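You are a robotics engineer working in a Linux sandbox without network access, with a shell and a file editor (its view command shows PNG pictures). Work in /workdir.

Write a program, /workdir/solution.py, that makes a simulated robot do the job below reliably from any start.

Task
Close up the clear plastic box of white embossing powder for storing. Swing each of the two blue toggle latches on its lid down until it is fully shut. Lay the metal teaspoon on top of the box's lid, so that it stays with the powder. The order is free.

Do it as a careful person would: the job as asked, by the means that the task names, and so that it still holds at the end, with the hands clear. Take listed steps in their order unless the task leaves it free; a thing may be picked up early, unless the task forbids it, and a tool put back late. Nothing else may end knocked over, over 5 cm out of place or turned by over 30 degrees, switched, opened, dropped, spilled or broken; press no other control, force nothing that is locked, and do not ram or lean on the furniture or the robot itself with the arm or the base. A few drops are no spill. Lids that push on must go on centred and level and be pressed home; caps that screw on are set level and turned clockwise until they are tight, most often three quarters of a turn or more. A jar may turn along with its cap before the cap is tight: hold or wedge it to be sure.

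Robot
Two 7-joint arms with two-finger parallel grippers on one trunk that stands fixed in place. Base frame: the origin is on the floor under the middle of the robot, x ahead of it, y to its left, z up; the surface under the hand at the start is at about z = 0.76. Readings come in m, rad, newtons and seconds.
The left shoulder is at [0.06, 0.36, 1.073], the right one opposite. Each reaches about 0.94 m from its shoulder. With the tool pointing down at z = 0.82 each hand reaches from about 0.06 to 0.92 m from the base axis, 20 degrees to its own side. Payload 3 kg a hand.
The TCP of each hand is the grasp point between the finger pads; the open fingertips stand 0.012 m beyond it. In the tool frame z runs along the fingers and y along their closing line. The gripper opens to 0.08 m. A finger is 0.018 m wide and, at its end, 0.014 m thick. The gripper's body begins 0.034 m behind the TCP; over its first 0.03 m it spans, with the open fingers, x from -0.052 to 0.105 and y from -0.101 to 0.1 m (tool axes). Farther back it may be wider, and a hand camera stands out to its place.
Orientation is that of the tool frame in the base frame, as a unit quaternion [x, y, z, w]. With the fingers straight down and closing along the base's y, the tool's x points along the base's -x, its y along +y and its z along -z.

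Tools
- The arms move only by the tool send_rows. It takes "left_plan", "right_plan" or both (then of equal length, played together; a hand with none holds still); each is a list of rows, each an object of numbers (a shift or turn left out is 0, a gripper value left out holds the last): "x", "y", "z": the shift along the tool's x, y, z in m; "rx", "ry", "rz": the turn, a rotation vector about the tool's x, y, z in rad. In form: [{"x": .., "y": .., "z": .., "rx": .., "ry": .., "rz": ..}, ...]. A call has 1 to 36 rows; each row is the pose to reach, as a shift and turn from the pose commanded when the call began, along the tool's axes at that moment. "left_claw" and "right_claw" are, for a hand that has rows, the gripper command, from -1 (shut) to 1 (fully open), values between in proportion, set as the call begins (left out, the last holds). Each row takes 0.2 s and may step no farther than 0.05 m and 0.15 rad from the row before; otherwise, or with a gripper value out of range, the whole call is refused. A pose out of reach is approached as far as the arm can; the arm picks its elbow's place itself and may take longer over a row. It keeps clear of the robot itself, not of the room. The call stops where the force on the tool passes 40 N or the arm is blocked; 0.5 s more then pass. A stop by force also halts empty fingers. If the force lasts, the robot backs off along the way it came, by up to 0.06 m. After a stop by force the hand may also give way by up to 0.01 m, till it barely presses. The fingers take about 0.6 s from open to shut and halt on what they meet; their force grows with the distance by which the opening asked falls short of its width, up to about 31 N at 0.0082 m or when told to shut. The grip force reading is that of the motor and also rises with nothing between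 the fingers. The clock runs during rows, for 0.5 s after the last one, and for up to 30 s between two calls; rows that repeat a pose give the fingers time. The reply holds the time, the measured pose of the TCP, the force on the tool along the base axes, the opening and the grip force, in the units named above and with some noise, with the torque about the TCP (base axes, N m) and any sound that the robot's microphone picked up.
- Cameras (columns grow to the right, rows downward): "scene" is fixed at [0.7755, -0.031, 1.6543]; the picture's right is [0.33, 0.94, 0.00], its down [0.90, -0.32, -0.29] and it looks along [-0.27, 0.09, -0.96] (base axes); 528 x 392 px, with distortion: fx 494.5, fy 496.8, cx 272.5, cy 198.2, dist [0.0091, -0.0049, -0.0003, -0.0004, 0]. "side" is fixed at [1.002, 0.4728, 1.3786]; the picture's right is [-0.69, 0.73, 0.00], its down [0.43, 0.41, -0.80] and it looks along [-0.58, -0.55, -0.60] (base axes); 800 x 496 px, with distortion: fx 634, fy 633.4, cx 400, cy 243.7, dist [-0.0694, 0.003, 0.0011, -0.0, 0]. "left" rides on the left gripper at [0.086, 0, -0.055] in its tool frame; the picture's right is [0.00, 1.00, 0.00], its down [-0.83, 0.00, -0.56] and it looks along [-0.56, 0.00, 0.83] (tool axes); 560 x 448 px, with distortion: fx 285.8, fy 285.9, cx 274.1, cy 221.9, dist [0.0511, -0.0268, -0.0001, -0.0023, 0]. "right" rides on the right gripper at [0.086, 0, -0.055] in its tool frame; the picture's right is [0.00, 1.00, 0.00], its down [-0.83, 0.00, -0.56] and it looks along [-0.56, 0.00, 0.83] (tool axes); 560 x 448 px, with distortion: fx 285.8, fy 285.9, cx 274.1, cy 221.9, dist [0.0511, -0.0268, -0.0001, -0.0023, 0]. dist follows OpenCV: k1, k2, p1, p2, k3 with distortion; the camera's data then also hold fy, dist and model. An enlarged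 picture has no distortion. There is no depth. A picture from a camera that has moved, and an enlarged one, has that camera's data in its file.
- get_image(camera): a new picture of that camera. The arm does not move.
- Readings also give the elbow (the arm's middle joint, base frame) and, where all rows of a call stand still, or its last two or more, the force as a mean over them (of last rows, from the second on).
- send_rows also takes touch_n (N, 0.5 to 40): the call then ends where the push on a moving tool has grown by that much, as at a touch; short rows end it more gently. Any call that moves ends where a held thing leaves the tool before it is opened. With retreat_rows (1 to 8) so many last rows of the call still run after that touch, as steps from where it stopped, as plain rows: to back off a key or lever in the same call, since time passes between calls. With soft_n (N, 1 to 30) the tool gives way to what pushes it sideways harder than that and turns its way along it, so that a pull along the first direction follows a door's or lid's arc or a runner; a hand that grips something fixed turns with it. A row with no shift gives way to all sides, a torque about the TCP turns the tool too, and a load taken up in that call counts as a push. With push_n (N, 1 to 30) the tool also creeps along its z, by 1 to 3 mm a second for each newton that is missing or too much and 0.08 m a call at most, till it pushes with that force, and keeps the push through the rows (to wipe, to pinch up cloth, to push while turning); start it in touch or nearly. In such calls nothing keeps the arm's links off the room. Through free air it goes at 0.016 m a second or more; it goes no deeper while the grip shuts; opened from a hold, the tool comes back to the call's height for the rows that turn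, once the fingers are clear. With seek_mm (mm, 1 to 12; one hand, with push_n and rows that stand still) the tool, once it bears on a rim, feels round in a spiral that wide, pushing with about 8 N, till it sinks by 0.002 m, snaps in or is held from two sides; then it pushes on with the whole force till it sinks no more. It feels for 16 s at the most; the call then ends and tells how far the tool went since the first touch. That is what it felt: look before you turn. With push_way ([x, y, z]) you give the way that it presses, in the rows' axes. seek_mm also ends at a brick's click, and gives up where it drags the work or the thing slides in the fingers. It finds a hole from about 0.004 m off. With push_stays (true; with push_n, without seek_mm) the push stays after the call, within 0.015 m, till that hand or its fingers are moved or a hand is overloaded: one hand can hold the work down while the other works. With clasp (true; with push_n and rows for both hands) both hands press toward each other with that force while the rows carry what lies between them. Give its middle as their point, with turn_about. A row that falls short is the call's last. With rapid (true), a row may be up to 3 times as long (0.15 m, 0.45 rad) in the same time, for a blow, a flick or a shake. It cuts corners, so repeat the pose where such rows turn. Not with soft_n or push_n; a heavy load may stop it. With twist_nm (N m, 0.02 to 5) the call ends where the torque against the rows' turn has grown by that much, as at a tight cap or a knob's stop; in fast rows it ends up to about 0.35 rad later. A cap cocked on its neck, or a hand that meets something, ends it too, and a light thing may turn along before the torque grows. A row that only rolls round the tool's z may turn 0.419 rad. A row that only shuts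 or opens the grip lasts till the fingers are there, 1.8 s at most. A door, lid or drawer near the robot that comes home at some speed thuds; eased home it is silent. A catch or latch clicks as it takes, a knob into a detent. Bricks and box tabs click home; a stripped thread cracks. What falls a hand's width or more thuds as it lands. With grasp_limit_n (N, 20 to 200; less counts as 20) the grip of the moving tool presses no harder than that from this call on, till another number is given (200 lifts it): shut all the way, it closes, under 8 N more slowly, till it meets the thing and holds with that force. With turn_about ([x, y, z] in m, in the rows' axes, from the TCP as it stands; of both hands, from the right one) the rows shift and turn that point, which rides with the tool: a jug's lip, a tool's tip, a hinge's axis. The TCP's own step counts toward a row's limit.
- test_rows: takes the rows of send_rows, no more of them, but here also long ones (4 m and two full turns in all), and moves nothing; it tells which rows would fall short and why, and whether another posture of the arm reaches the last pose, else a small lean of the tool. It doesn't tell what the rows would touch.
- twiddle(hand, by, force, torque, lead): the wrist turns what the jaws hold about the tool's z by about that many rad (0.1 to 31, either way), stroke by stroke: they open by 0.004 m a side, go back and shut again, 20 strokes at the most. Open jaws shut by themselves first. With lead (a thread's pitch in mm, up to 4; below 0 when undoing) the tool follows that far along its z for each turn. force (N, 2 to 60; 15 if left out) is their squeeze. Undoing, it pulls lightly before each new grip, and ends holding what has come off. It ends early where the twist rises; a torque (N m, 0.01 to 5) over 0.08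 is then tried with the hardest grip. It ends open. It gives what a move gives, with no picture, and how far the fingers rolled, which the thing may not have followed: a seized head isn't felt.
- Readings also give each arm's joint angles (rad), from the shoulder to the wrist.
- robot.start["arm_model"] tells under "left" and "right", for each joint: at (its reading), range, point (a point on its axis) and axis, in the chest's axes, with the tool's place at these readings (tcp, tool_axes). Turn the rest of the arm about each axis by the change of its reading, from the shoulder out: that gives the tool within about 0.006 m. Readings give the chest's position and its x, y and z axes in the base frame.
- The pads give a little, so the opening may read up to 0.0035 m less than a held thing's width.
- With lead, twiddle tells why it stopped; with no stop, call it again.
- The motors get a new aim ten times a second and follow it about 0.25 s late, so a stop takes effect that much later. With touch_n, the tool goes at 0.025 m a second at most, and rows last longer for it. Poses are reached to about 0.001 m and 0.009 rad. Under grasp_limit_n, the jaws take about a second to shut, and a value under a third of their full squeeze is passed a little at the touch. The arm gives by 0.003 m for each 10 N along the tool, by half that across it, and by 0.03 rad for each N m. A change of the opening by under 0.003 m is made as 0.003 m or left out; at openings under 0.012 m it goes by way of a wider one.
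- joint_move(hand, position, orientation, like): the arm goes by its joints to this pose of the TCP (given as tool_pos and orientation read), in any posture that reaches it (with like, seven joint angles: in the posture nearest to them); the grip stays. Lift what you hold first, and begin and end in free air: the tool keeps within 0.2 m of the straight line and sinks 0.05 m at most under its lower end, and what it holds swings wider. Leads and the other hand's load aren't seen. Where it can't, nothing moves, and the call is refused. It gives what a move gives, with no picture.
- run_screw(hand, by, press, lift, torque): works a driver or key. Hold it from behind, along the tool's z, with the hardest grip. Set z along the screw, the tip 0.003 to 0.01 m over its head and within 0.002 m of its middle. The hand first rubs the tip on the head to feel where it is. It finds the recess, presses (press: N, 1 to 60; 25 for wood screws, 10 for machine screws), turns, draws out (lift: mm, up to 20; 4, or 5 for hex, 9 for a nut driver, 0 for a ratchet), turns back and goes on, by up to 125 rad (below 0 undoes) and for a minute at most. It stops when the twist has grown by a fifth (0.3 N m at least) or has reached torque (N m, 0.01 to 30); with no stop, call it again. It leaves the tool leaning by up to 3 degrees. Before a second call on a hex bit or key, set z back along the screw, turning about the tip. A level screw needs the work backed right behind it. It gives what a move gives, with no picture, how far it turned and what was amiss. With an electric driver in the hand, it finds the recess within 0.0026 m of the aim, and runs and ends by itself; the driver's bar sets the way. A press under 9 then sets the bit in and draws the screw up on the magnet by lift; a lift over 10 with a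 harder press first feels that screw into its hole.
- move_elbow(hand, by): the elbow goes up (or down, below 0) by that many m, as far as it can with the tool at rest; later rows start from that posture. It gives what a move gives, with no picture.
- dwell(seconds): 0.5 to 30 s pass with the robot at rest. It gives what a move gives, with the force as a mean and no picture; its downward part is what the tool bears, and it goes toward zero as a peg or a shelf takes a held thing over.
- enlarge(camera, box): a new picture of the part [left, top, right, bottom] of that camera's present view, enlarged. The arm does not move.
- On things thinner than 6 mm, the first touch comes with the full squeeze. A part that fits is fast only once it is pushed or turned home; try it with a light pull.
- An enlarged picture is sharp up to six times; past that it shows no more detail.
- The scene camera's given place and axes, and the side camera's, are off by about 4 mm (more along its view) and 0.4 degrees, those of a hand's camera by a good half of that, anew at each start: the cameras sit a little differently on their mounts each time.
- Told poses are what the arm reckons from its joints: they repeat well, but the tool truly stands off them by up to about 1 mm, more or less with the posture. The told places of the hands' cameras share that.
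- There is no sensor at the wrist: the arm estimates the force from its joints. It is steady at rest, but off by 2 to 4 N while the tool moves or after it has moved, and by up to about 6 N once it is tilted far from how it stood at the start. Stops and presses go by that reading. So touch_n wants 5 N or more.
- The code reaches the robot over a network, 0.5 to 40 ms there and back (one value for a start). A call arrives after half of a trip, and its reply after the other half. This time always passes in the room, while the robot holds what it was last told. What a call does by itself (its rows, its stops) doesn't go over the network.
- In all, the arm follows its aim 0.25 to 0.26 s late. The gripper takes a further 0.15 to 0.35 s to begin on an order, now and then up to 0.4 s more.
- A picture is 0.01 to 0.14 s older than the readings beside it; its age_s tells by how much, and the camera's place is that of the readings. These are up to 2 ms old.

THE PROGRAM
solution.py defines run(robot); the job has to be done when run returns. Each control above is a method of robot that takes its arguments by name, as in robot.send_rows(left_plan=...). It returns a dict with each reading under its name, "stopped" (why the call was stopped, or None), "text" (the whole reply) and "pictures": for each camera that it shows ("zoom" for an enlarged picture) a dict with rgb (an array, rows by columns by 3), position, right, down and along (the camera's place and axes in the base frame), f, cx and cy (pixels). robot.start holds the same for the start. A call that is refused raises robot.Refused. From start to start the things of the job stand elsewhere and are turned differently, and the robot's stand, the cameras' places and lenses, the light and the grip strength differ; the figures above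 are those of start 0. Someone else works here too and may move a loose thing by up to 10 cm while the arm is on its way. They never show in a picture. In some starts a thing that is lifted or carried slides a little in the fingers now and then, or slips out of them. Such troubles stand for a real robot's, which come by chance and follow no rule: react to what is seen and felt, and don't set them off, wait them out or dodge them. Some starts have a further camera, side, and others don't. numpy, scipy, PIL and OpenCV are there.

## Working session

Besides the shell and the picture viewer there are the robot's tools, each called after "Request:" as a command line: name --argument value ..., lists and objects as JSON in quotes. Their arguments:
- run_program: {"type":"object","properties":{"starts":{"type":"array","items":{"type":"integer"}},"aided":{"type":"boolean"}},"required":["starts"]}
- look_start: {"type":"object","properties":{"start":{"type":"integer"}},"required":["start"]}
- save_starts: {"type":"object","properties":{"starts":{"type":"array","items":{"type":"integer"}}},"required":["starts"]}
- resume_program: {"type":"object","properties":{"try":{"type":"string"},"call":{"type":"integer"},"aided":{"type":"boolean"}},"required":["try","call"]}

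Start 0 reads:
clock: 0.0
left_tool_pos: [0.5883, 0.3229, 0.9624]
left_orientation: [-0.001, 1.0, 0.0, 0.0]
left_ft_force: [0.0, 0.0, 0.0]
left_ft_torque: [0.0, 0.0, 0.0]
left_grip_width: 0.08
left_grasp_force: 0.2
left_joint angles: [0.094, 0.089, -0.024, 2.26, 0.003, 0.792, 0.068]
left_elbow: [0.1698, 0.352, 1.3811]
right_tool_pos: [0.5941, -0.2086, 1.0383]
right_orientation: [0.0, 1.0, 0.0, 0.0]
right_ft_force: [0.0, 0.0, 0.0]
right_ft_torque: [0.0, 0.0, 0.0]
right_grip_width: 0.08
right_grasp_force: 0.1
right_joint angles: [0.19, 0.056, 0.087, 2.087, -0.007, 0.998, 0.281]
right_elbow: [0.1558, -0.3338, 1.3838]
chest position: [-0.0001, 0.0, 1.073]
chest axes: [[1.0, -0.0002, 0.0], [0.0002, 1.0, 0.0], [0.0, 0.0, 1.0]]
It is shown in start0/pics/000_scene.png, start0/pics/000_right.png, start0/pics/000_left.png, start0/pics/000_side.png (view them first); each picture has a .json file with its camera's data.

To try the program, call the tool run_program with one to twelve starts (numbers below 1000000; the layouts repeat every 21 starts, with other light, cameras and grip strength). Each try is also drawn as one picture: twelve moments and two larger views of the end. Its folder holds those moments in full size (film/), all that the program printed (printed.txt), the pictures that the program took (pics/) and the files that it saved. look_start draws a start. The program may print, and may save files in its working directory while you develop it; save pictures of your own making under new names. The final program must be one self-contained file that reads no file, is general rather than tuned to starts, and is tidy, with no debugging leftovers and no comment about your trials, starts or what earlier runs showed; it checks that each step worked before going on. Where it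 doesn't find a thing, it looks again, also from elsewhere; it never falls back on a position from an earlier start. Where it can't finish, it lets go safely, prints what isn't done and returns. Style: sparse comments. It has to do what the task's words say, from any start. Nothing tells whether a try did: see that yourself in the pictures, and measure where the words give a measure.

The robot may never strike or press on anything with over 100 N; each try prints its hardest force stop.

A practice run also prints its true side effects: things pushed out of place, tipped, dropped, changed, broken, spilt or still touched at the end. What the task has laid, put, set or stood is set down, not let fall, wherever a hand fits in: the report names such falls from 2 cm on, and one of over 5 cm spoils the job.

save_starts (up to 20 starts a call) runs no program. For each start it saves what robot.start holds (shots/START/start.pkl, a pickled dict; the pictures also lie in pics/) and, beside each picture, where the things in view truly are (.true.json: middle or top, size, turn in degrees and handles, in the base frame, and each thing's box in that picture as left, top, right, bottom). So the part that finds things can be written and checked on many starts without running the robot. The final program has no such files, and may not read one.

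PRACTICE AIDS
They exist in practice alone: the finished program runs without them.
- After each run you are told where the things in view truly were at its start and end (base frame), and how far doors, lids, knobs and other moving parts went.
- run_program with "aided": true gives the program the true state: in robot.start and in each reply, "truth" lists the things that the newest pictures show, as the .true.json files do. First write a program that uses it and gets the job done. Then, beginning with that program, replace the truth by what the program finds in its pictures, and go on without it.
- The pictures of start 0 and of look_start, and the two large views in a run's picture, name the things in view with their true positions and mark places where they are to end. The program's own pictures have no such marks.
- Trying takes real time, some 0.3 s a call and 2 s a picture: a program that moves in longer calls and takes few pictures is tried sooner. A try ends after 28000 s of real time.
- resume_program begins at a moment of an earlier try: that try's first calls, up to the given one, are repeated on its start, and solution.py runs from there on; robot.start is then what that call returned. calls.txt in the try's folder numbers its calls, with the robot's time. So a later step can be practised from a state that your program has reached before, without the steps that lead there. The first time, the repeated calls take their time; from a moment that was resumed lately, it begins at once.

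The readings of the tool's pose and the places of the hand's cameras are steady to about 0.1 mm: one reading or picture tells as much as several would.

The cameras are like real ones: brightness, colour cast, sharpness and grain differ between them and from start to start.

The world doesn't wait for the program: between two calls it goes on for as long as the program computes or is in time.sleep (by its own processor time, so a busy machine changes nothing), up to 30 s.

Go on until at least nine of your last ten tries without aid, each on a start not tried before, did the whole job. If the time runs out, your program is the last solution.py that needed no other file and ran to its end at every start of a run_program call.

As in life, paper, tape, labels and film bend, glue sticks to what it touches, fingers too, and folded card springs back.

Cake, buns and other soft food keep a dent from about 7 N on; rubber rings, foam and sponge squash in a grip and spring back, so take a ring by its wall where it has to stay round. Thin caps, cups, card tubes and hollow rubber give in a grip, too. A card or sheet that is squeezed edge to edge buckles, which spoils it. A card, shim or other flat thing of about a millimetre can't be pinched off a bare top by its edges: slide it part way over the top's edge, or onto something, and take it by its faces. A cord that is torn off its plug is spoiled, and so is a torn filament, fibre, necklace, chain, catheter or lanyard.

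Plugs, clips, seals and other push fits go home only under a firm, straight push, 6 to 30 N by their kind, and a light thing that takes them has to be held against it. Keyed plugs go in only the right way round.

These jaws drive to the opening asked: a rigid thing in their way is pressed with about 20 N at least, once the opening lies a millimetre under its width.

```bash
cd /workdir; ls -laR . | head -50; cat start0/pics/*.json; nproc; python3 -V; pip list 2>/dev/null
```

```text
.:
total 16
drwxr-xr-x  4 agent agent 4096 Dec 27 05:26 .
drwxr-xr-x 22 root  root  4096 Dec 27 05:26 ..
drwxr-xr-x  2 agent agent 4096 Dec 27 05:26 pics
drwxr-xr-x  3 agent agent 4096 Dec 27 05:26 start0

./pics:
total 8
drwxr-xr-x 2 agent agent 4096 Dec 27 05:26 .
drwxr-xr-x 4 agent agent 4096 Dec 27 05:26 ..

./start0:
total 12
drwxr-xr-x 3 agent agent 4096 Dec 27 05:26 .
drwxr-xr-x 4 agent agent 4096 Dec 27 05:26 ..
drwxr-xr-x 2 agent agent 4096 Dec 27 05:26 pics

./start0/pics:
total 1508
drwxr-xr-x 2 agent agent   4096 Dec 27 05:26 .
drwxr-xr-x 3 agent agent   4096 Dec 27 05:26 ..
-rw-r--r-- 1 agent agent    274 Jan  1  1970 000_left.json
-rw-r--r-- 1 agent agent 336133 Jan  1  1970 000_left.png
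-rw-r--r-- 1 agent agent    277 Jan  1  1970 000_right.json
-rw-r--r-- 1 agent agent 350205 Jan  1  1970 000_right.png
-rw-r--r-- 1 agent agent    274 Jan  1  1970 000_scene.json
-rw-r--r-- 1 agent agent 299706 Jan  1  1970 000_scene.png
-rw-r--r-- 1 agent agent    269 Jan  1  1970 000_side.json
-rw-r--r-- 1 agent agent 520543 Jan  1  1970 000_side.png
{"position": [0.5031, 0.3228, 1.0173], "right": [-0.0023, 1.0, -0.0011], "down": [0.8264, 0.0024, 0.563], "along": [0.563, 0.0004, -0.8265], "f": 285.8, "cx": 274.1, "cy": 221.9, "fy": 285.9, "dist": [0.0511, -0.0268, -0.0001, -0.0023, 0], "model": "radial", "age_s": 0.031}{"position": [0.5085, -0.2095, 1.0931], "right": [-0.0006, 1.0, -0.0009], "down": [0.8262, 0.001, 0.5635], "along": [0.5635, -0.0004, -0.8262], "f": 285.8, "cx": 274.1, "cy": 221.9, "fy": 285.9, "dist": [0.0511, -0.0268, -0.0001, -0.0023, 0], "model": "radial", "age_s": 0.032}{"position": [0.7755, -0.031, 1.6543], "right": [0.33, 0.944, 0.0], "down": [0.9047, -0.3163, -0.2855], "along": [-0.2695, 0.0942, -0.9584], "f": 494.5, "cx": 272.5, "cy": 198.2, "fy": 496.8, "dist": [0.0091, -0.0049, -0.0003, -0.0004, 0], "model": "radial", "age_s": 0.036}{"position": [1.002, 0.4728, 1.3786], "right": [-0.687, 0.7267, 0.0], "down": [0.4326, 0.409, -0.8035], "along": [-0.5839, -0.552, -0.5953], "f": 634.0, "cx": 400.0, "cy": 243.7, "fy": 633.4, "dist": [-0.0694, 0.003, 0.0011, -0.0, 0], "model": "radial", "age_s": 0.025}2
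Python 3.13.15
```

View /workdir/start0/pics/000_scene.png

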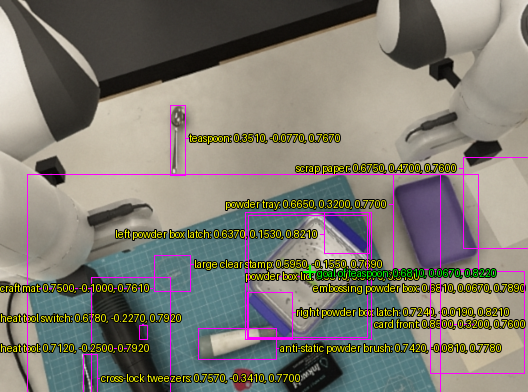

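View /workdir/start0/pics/000_side.png

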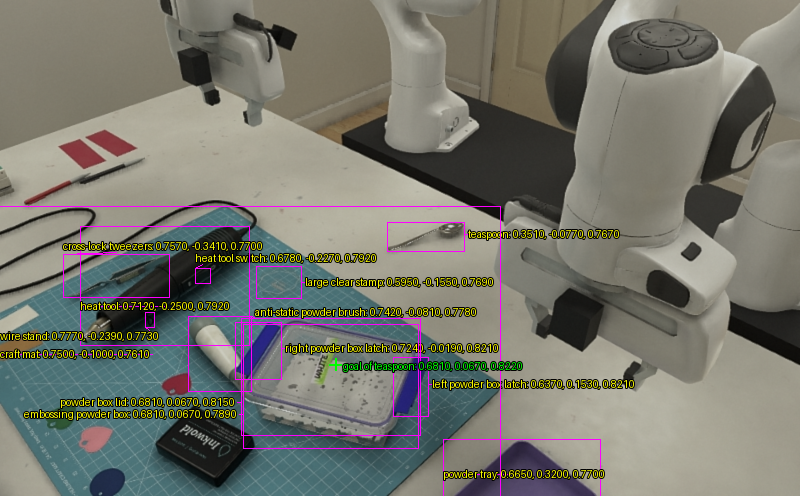

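View /workdir/start0/pics/000_left.png

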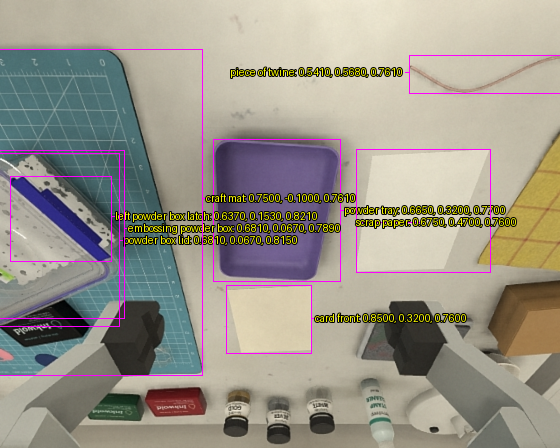

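View /workdir/start0/pics/000_right.png

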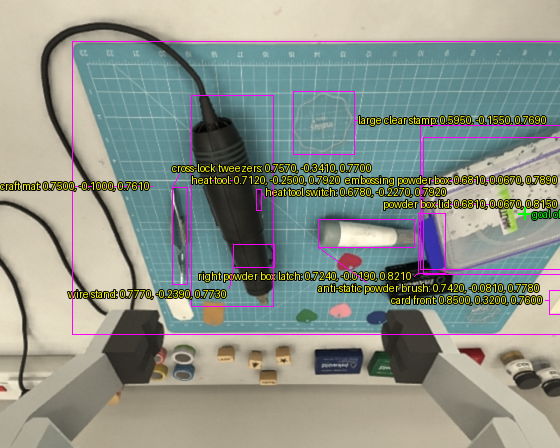

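Request:
save_starts --starts '[0,1,2,3,4,5,6,7,8,9,10,11,12,13,14,15,16,17,18,19]'

```text
shots/0: start.pkl, pics/000_scene.true.json, pics/000_right.true.json, pics/000_left.true.json, pics/000_side.true.json
shots/1: start.pkl, pics/000_scene.true.json, pics/000_right.true.json, pics/000_left.true.json, pics/000_side.true.json
shots/2: start.pkl, pics/000_scene.true.json, pics/000_right.true.json, pics/000_left.true.json, pics/000_side.true.json
shots/3: start.pkl, pics/000_scene.true.json, pics/000_right.true.json, pics/000_left.true.json, pics/000_side.true.json
shots/4: start.pkl, pics/000_scene.true.json, pics/000_right.true.json, pics/000_left.true.json, pics/000_side.true.json
shots/5: start.pkl, pics/000_scene.true.json, pics/000_right.true.json, pics/000_left.true.json, pics/000_side.true.json
shots/6: start.pkl, pics/000_scene.true.json, pics/000_right.true.json, pics/000_left.true.json, pics/000_side.true.json
shots/7: start.pkl, pics/000_scene.true.json, pics/000_right.true.json, pics/000_left.true.json, pics/000_side.true.json
shots/8: start.pkl, pics/000_scene.true.json, pics/000_right.true.json, pics/000_left.true.json, pics/000_side.true.json
shots/9: start.pkl, pics/000_scene.true.json, pics/000_right.true.json, pics/000_left.true.json, pics/000_side.true.json
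shots/10: start.pkl, pics/000_scene.true.json, pics/000_right.true.json, pics/000_left.true.json, pics/000_side.true.json
shots/11: start.pkl, pics/000_scene.true.json, pics/000_right.true.json, pics/000_left.true.json, pics/000_side.true.json
shots/12: start.pkl, pics/000_scene.true.json, pics/000_right.true.json, pics/000_left.true.json, pics/000_side.true.json
shots/13: start.pkl, pics/000_scene.true.json, pics/000_right.true.json, pics/000_left.true.json, pics/000_side.true.json
shots/14: start.pkl, pics/000_scene.true.json, pics/000_right.true.json, pics/000_left.true.json, pics/000_side.true.json
shots/15: start.pkl, pics/000_scene.true.json, pics/000_right.true.json, pics/000_left.true.json, pics/000_side.true.json
shots/16: start.pkl, pics/000_scene.true.json, pics/000_right.true.json, pics/000_left.true.json, pics/000_side.true.json
shots/17: start.pkl, pics/000_scene.true.json, pics/000_right.true.json, pics/000_left.true.json, pics/000_side.true.json
shots/18: start.pkl, pics/000_scene.true.json, pics/000_right.true.json, pics/000_left.true.json, pics/000_side.true.json
shots/19: start.pkl, pics/000_scene.true.json, pics/000_right.true.json, pics/000_left.true.json, pics/000_side.true.json
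```

```bash
cd /workdir; ls -R shots | head -40; python3 -c "import numpy, scipy, cv2, PIL; print(numpy.__version__, scipy.__version__, cv2.__version__, PIL.__version__)"; python3 -c "import matplotlib" ; free -g
```

```text
shots:
0
1
10
11
12
13
14
15
16
17
18
19
2
3
4
5
6
7
8
9

shots/0:
pics
start.pkl

shots/0/pics:
000_left.json
000_left.png
000_left.true.json
000_right.json
000_right.png
000_right.true.json
000_scene.json
000_scene.png
000_scene.true.json
000_side.json
000_side.png
000_side.true.json

2.3.5 1.16.1 4.12.0 12.3.0
               total        used        free      shared  buff/cache   available
Mem:               3           0           3           0           0           3
Swap:              0           0           0Traceback (most recent call last):
  File "<string>", line 1, in <module>
    import matplotlib
ModuleNotFoundError: No module named 'matplotlib'
```

```bash
cd /workdir; cat shots/0/pics/000_scene.true.json; echo; python3 -c "
import pickle
s=pickle.load(open('shots/0/start.pkl','rb'))
for k,v in s.items():
    if k=='pictures':
        for c,p in v.items(): print(c,{a:(b if a!='rgb' else b.shape) for a,b in p.items()})
    else: print(k,':',v)
"
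```

```text
{"time_s": 0.0, "things": [{"name": "right powder box latch", "centre": [0.724, -0.019, 0.821], "handles": [[0.727, -0.026, 0.826]], "moves": "turns", "axis": [-0.89, -0.45, 0.0], "pivot": [0.721, -0.014, 0.818], "now": 100.0, "shut_open": [0.0, 100.0], "box": [247, 292, 292, 338]}, {"name": "left powder box latch", "centre": [0.637, 0.153, 0.821], "handles": [[0.634, 0.16, 0.826]], "moves": "turns", "axis": [0.89, 0.45, 0.0], "pivot": [0.64, 0.148, 0.818], "now": 100.0, "shut_open": [0.0, 100.0], "box": [324, 212, 369, 253]}, {"name": "teaspoon", "centre": [0.351, -0.077, 0.767], "size": [0.14, 0.029, 0.014], "yaw": 158.0, "tilt": 0, "foot_top_z": [0.76, 0.774], "handles": [[0.369, -0.084, 0.767]], "box": [170, 105, 185, 175]}, {"name": "powder box lid", "centre": [0.681, 0.067, 0.815], "size": [0.184, 0.14, 0.008], "yaw": -63.0, "tilt": 0, "foot_top_z": [0.811, 0.819], "box": [245, 212, 371, 339]}, {"name": "powder tray", "centre": [0.665, 0.32, 0.77], "size": [0.16, 0.11, 0.02], "yaw": -4.0, "tilt": 0, "foot_top_z": [0.76, 0.78], "box": [393, 174, 478, 269]}, {"name": "heat tool switch", "centre": [0.678, -0.227, 0.792], "moves": "turns", "axis": [0.01, 0.0, -1.0], "pivot": [0.678, -0.227, 0.792], "now": -0.0, "shut_open": [0.0, -22.0], "box": [139, 325, 147, 339]}, {"name": "scrap paper", "centre": [0.675, 0.47, 0.76], "corners": [[0.752, 0.421, 0.76], [0.746, 0.526, 0.76], [0.598, 0.518, 0.76], [0.604, 0.414, 0.76]], "top_z": 0.761, "own_corners": [[0.598, 0.518, 0.76], [0.604, 0.414, 0.76], [0.752, 0.421, 0.76], [0.746, 0.526, 0.76]], "lies_open": 1.0, "box": [463, 157, 545, 248]}, {"name": "heat tool", "centre": [0.712, -0.25, 0.792], "size": [0.3, 0.056, 0.056], "yaw": 10.0, "tilt": 0, "foot_top_z": [0.763, 0.821], "box": [91, 277, 170, 402]}, {"name":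 "large clear stamp", "centre": [0.595, -0.155, 0.769], "size": [0.065, 0.065, 0.013], "yaw": -82.0, "tilt": 0, "foot_top_z": [0.763, 0.776], "box": [154, 255, 190, 291]}, {"name": "anti-static powder brush", "centre": [0.742, -0.081, 0.778], "size": [0.037, 0.037, 0.131], "yaw": 13.0, "tilt": 94, "foot_top_z": [0.751, 0.805], "box": [198, 328, 276, 359]}, {"name": "piece of twine", "centre": [0.541, 0.568, 0.761], "corners": [[0.533, 0.704, 0.761], [0.533, 0.704, 0.761], [0.532, 0.429, 0.761], [0.532, 0.429, 0.761]], "top_z": 0.761}, {"name": "wire stand", "centre": [0.777, -0.239, 0.773], "moves": "turns", "axis": [0.18, -0.98, 0.0], "pivot": [0.781, -0.238, 0.792], "now": -0.0, "shut_open": [0.0, 62.0]}, {"name": "embossing powder box", "centre": [0.681, 0.067, 0.789], "size": [0.181, 0.122, 0.052], "yaw": -63.0, "tilt": 0, "foot_top_z": [0.763, 0.815], "box": [248, 215, 367, 337]}, {"name": "card front", "centre": [0.85, 0.32, 0.76], "size": [0.108, 0.14, 0.0], "yaw": -86.0, "tilt": 0, "foot_top_z": [0.76, 0.76], "box": [430, 271, 524, 373]}, {"name": "cross-lock tweezers", "centre": [0.757, -0.341, 0.77], "size": [0.164, 0.014, 0.014], "yaw": -6.0, "tilt": 0, "foot_top_z": [0.763, 0.776], "box": [83, 354, 97, 402]}, {"name": "craft mat", "centre": [0.75, -0.1, 0.761], "size": [0.61, 0.457, 0.003], "yaw": -90.0, "tilt": 0, "foot_top_z": [0.76, 0.763], "box": [27, 174, 440, 402]}]}
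stopped : None
text : clock: 0.0
left_tool_pos: [0.5883, 0.3229, 0.9624]
left_orientation: [-0.001, 1.0, 0.0, 0.0]
left_ft_force: [0.0, 0.0, 0.0]
left_ft_torque: [0.0, 0.0, 0.0]
left_grip_width: 0.08
left_grasp_force: 0.2
left_joint angles: [0.094, 0.089, -0.024, 2.26, 0.003, 0.792, 0.068]
left_elbow: [0.1698, 0.352, 1.3811]
right_tool_pos: [0.5941, -0.2086, 1.0383]
right_orientation: [0.0, 1.0, 0.0, 0.0]
right_ft_force: [0.0, 0.0, 0.0]
right_ft_torque: [0.0, 0.0, 0.0]
right_grip_width: 0.08
right_grasp_force: 0.1
right_joint angles: [0.19, 0.056, 0.087, 2.087, -0.007, 0.998, 0.281]
right_elbow: [0.1558, -0.3338, 1.3838]
chest position: [-0.0001, 0.0, 1.073]
chest axes: [[1.0, -0.0002, 0.0], [0.0002, 1.0, 0.0], [0.0, 0.0, 1.0]]
clock : 0.0
left_tool_pos : [0.5883, 0.3229, 0.9624]
left_orientation : [-0.001, 1.0, 0.0, 0.0]
left_ft_force : [0.0, 0.0, 0.0]
left_ft_torque : [0.0, 0.0, 0.0]
left_grip_width : 0.08
left_grasp_force : 0.2
left_joint angles : [0.094, 0.089, -0.024, 2.26, 0.003, 0.792, 0.068]
left_elbow : [0.1698, 0.352, 1.3811]
right_tool_pos : [0.5941, -0.2086, 1.0383]
right_orientation : [0.0, 1.0, 0.0, 0.0]
right_ft_force : [0.0, 0.0, 0.0]
right_ft_torque : [0.0, 0.0, 0.0]
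right_grip_width : 0.08
right_grasp_force : 0.1
right_joint angles : [0.19, 0.056, 0.087, 2.087, -0.007, 0.998, 0.281]
right_elbow : [0.1558, -0.3338, 1.3838]
chest position : [-0.0001, 0.0, 1.073]
chest axes : [[1.0, -0.0002, 0.0], [0.0002, 1.0, 0.0], [0.0, 0.0, 1.0]]
scene {'position': array([ 0.7755, -0.031 ,  1.6543]), 'right': array([0.33 , 0.944, 0.   ]), 'down': array([ 0.9047, -0.3163, -0.2855]), 'along': array([-0.2695,  0.0942, -0.9584]), 'f': 494.5, 'cx': 272.5, 'cy': 198.2, 'fy': 496.8, 'dist': array([ 0.0091, -0.0049, -0.0003, -0.0004,  0.    ]), 'model': 'radial', 'age_s': 0.036, 'rgb': (392, 528, 3)}
right {'position': array([ 0.5085, -0.2095,  1.0931]), 'right': array([-6.e-04,  1.e+00, -9.e-04]), 'down': array([0.8262, 0.001 , 0.5635]), 'along': array([ 5.635e-01, -4.000e-04, -8.262e-01]), 'f': 285.8, 'cx': 274.1, 'cy': 221.9, 'fy': 285.9, 'dist': array([ 0.0511, -0.0268, -0.0001, -0.0023,  0.    ]), 'model': 'radial', 'age_s': 0.032, 'rgb': (448, 560, 3)}
left {'position': array([0.5031, 0.3228, 1.0173]), 'right': array([-0.0023,  1.    , -0.0011]), 'down': array([0.8264, 0.0024, 0.563 ]), 'along': array([ 5.630e-01,  4.000e-04, -8.265e-01]), 'f': 285.8, 'cx': 274.1, 'cy': 221.9, 'fy': 285.9, 'dist': array([ 0.0511, -0.0268, -0.0001, -0.0023,  0.    ]), 'model': 'radial', 'age_s': 0.031, 'rgb': (448, 560, 3)}
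side {'position': array([1.002 , 0.4728, 1.3786]), 'right': array([-0.687 ,  0.7267,  0.    ]), 'down': array([ 0.4326,  0.409 , -0.8035]), 'along': array([-0.5839, -0.552 , -0.5953]), 'f': 634.0, 'cx': 400.0, 'cy': 243.7, 'fy': 633.4, 'dist': array([-0.0694,  0.003 ,  0.0011, -0.    ,  0.    ]), 'model': 'radial', 'age_s': 0.025, 'rgb': (496, 800, 3)}
arm_model : {'left': {'at': [0.09512, 0.08831, -0.02513, 2.26107, 0.00384, 0.79255, 0.06877], 'range': [[-2.86234, 2.86234], [-1.72788, 1.72788], [-2.86234, 2.86234], [0.10472, 3.03687], [-2.86234, 2.86234], [-0.57596, 3.12414], [-3.64774, 2.07694]], 'point': [[0.06, 0.36, 0.0], [0.06, 0.36, 0.0], [0.0877, 0.3574, 0.3148], [0.1697, 0.3516, 0.3075], [0.5003, 0.3289, 0.0966], [0.5003, 0.3289, 0.0966], [0.588, 0.323, -0.0104]], 'axis': [[0.0, 0.0, -1.0], [0.0949, 0.9955, 0.0], [-0.0877, 0.0084, -0.9961], [0.0699, 0.9976, 0.0022], [-0.7104, 0.0482, 0.7022], [0.0672, 0.9977, -0.0006], [0.0002, 0.0006, 1.0]], 'slides': [False, False, False, False, False, False, False], 'tcp': [0.588, 0.3229, -0.1104], 'tool_axes': [[-1.0, -0.0016, 0.0002], [-0.0016, 1.0, -0.0006], [-0.0002, -0.0006, -1.0]]}, 'right': {'at': [0.18989, 0.05533, 0.08762, 2.08811, -0.00646, 0.99833, 0.28117], 'range': [[-2.86234, 2.86234], [-1.72788, 1.72788], [-2.86234, 2.86234], [0.10472, 3.03687], [-2.86234, 2.86234], [-0.57596, 3.12414], [-3.64774, 2.07694]], 'point': [[0.06, -0.36, 0.0], [0.06, -0.36, 0.0], [0.0772, -0.3567, 0.3155], [0.1564, -0.3341, 0.311], [0.5096, -0.2328, 0.1723], [0.5096, -0.2328, 0.1723], [0.5942, -0.2085, 0.0653]], 'axis': [[0.0, 0.0, 1.0], [-0.1888, 0.982, 0.0], [0.0544, 0.0105, 0.9985], [-0.2739, 0.9617, 0.0048], [0.8077, 0.2328, -0.5417], [-0.2773, 0.9608, -0.0006], [0.0001, -0.0006, -1.0]], 'slides': [False, False, False, False, False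, False, False], 'tcp': [0.5942, -0.2085, -0.0347], 'tool_axes': [[-1.0, 0.0001, -0.0001], [0.0001, 1.0, -0.0006], [0.0001, -0.0006, -1.0]]}}
```

Request:
save_starts --starts '[20]'

```text
shots/20: start.pkl, pics/000_scene.true.json, pics/000_right.true.json, pics/000_left.true.json, pics/000_side.true.json
```

```bash
cd /workdir; mkdir -p dev; cat > dev/summ.py <<'E'
import pickle, json, glob, sys, numpy as np, cv2
def truth(s):
    T={}
    for f in glob.glob(f'shots/{s}/pics/*.true.json'):
        for t in json.load(open(f))['things']: T[t['name']]=t
    return T
if __name__=='__main__':
  for s in range(21):
    st=pickle.load(open(f'shots/{s}/start.pkl','rb')); T=truth(s)
    b=T['embossing powder box']; sp=T.get('teaspoon'); l=T['powder box lid']
    print(s,'box',b['centre'],b['size'],b['yaw'],'lid',l['size'],l['foot_top_z'],'| spoon',sp and (sp['centre'],sp['size'],sp['yaw'],sp['tilt']),'|',[T[k]['now'] for k in T if 'latch' in k],list(st['pictures']))
    print('    ',st['left_tool_pos'],st['right_tool_pos'],st['chest position'],st['pictures']['scene']['position'],st['pictures']['scene']['rgb'].shape,st['pictures']['left']['rgb'].shape,st['pictures']['left']['f'])
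E
python3 dev/summ.py
python3 - <<'E'
import cv2,numpy as np
for k,rng in enumerate([range(0,12),range(12,21)]):
    ims=[cv2.resize(cv2.imread(f'/workdir/shots/{s}/pics/000_scene.png'),(528,392)) for s in rng]
    for s,im in zip(rng,ims): cv2.putText(im,str(s),(5,25),0,0.9,(0,0,255),2)
    while len(ims)%3: ims.append(ims[0]*0)
    cv2.imwrite(f'/workdir/dev/scenes{k}.png',np.vstack([np.hstack(ims[i:i+3]) for i in range(0,len(ims),3)]))
E
```

```text
0 box [0.681, 0.067, 0.789] [0.181, 0.122, 0.052] -63.0 lid [0.184, 0.14, 0.008] [0.811, 0.819] | spoon ([0.351, -0.077, 0.767], [0.14, 0.029, 0.014], 158.0, 0) | [100.0, 100.0] ['scene', 'right', 'left', 'side']
     [0.5883, 0.3229, 0.9624] [0.5941, -0.2086, 1.0383] [-0.0001, 0.0, 1.073] [ 0.7755 -0.031   1.6543] (392, 528, 3) (448, 560, 3) 285.8
1 box [0.681, 0.017, 0.789] [0.181, 0.122, 0.052] -63.0 lid [0.184, 0.14, 0.008] [0.811, 0.819] | spoon ([0.318, 0.025, 0.767], [0.14, 0.029, 0.014], 66.0, 0) | [100.0, 100.0] ['scene', 'right', 'left', 'side']
     [0.465, 0.2207, 1.051] [0.5003, -0.2343, 1.0448] [-0.0, 0.0003, 1.0729] [0.3783 0.1313 1.65  ] (392, 528, 3) (448, 560, 3) 285.8
2 box [0.681, -0.033, 0.789] [0.181, 0.122, 0.052] -63.0 lid [0.184, 0.14, 0.008] [0.811, 0.819] | spoon ([0.454, 0.046, 0.767], [0.14, 0.029, 0.014], 78.0, 0) | [100.0, 100.0] ['scene', 'right', 'left', 'side']
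     [0.5606, 0.228, 0.9824] [0.5267, -0.261, 0.9776] [0.0, -0.0001, 1.0731] [ 0.3745 -0.2103  1.5698] (392, 528, 3) (448, 560, 3) 285.8
3 box [0.681, 0.017, 0.789] [0.181, 0.122, 0.052] -63.0 lid [0.184, 0.14, 0.008] [0.811, 0.819] | spoon ([0.297, 0.21, 0.767], [0.14, 0.029, 0.014], 137.0, 0) | [100.0, 100.0] ['scene', 'right', 'left', 'side']
     [0.4864, 0.2394, 1.0338] [0.5314, -0.2321, 1.0264] [0.0001, 0.0001, 1.073] [ 0.4527 -0.0568  1.761 ] (392, 528, 3) (448, 560, 3) 285.8
4 box [0.681, -0.033, 0.789] [0.181, 0.122, 0.052] -63.0 lid [0.184, 0.14, 0.008] [0.811, 0.819] | spoon ([0.323, -0.066, 0.767], [0.14, 0.029, 0.014], 77.0, 0) | [100.0, 100.0] ['scene', 'right', 'left', 'side']
     [0.6699, 0.1734, 1.0427] [0.5811, -0.3494, 0.9806] [0.0001, 0.0, 1.073] [ 0.3478 -0.3204  1.6282] (392, 528, 3) (448, 560, 3) 285.8
5 box [0.681, 0.017, 0.789] [0.181, 0.122, 0.052] -63.0 lid [0.184, 0.14, 0.008] [0.811, 0.819] | spoon ([0.34, -0.038, 0.767], [0.14, 0.029, 0.014], -123.0, 0) | [100.0, 100.0] ['scene', 'right', 'left', 'side']
     [0.4754, 0.2343, 1.0539] [0.5125, -0.2392, 0.9664] [-0.0, -0.0, 1.0731] [ 0.4745 -0.0581  1.6617] (392, 528, 3) (448, 560, 3) 285.8
6 box [0.681, 0.017, 0.789] [0.181, 0.122, 0.052] -63.0 lid [0.184, 0.14, 0.008] [0.811, 0.819] | spoon ([0.261, -0.23, 0.767], [0.14, 0.029, 0.014], 104.0, 0) | [100.0, 100.0] ['scene', 'right', 'left', 'side']
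     [0.5028, 0.1883, 0.9914] [0.635, -0.2466, 0.9668] [-0.0001, 0.0, 1.0731] [ 0.6775 -0.0394  1.7149] (392, 528, 3) (448, 560, 3) 285.8
7 box [0.681, 0.017, 0.789] [0.181, 0.122, 0.052] -63.0 lid [0.184, 0.14, 0.008] [0.811, 0.819] | spoon ([0.362, 0.072, 0.767], [0.14, 0.029, 0.014], 136.0, 0) | [100.0, 100.0] ['scene', 'right', 'left', 'side']
     [0.5581, 0.2613, 0.9941] [0.5951, -0.2905, 1.0199] [-0.0002, -0.0, 1.0729] [ 0.8309 -0.0701  1.6253] (392, 528, 3) (448, 560, 3) 285.8Traceback (most recent call last):
  File "/workdir/dev/summ.py", line 10, in <module>
    b=T['embossing powder box']; sp=T.get('teaspoon'); l=T['powder box lid']
      ~^^^^^^^^^^^^^^^^^^^^^^^^
KeyError: 'embossing powder box'
```

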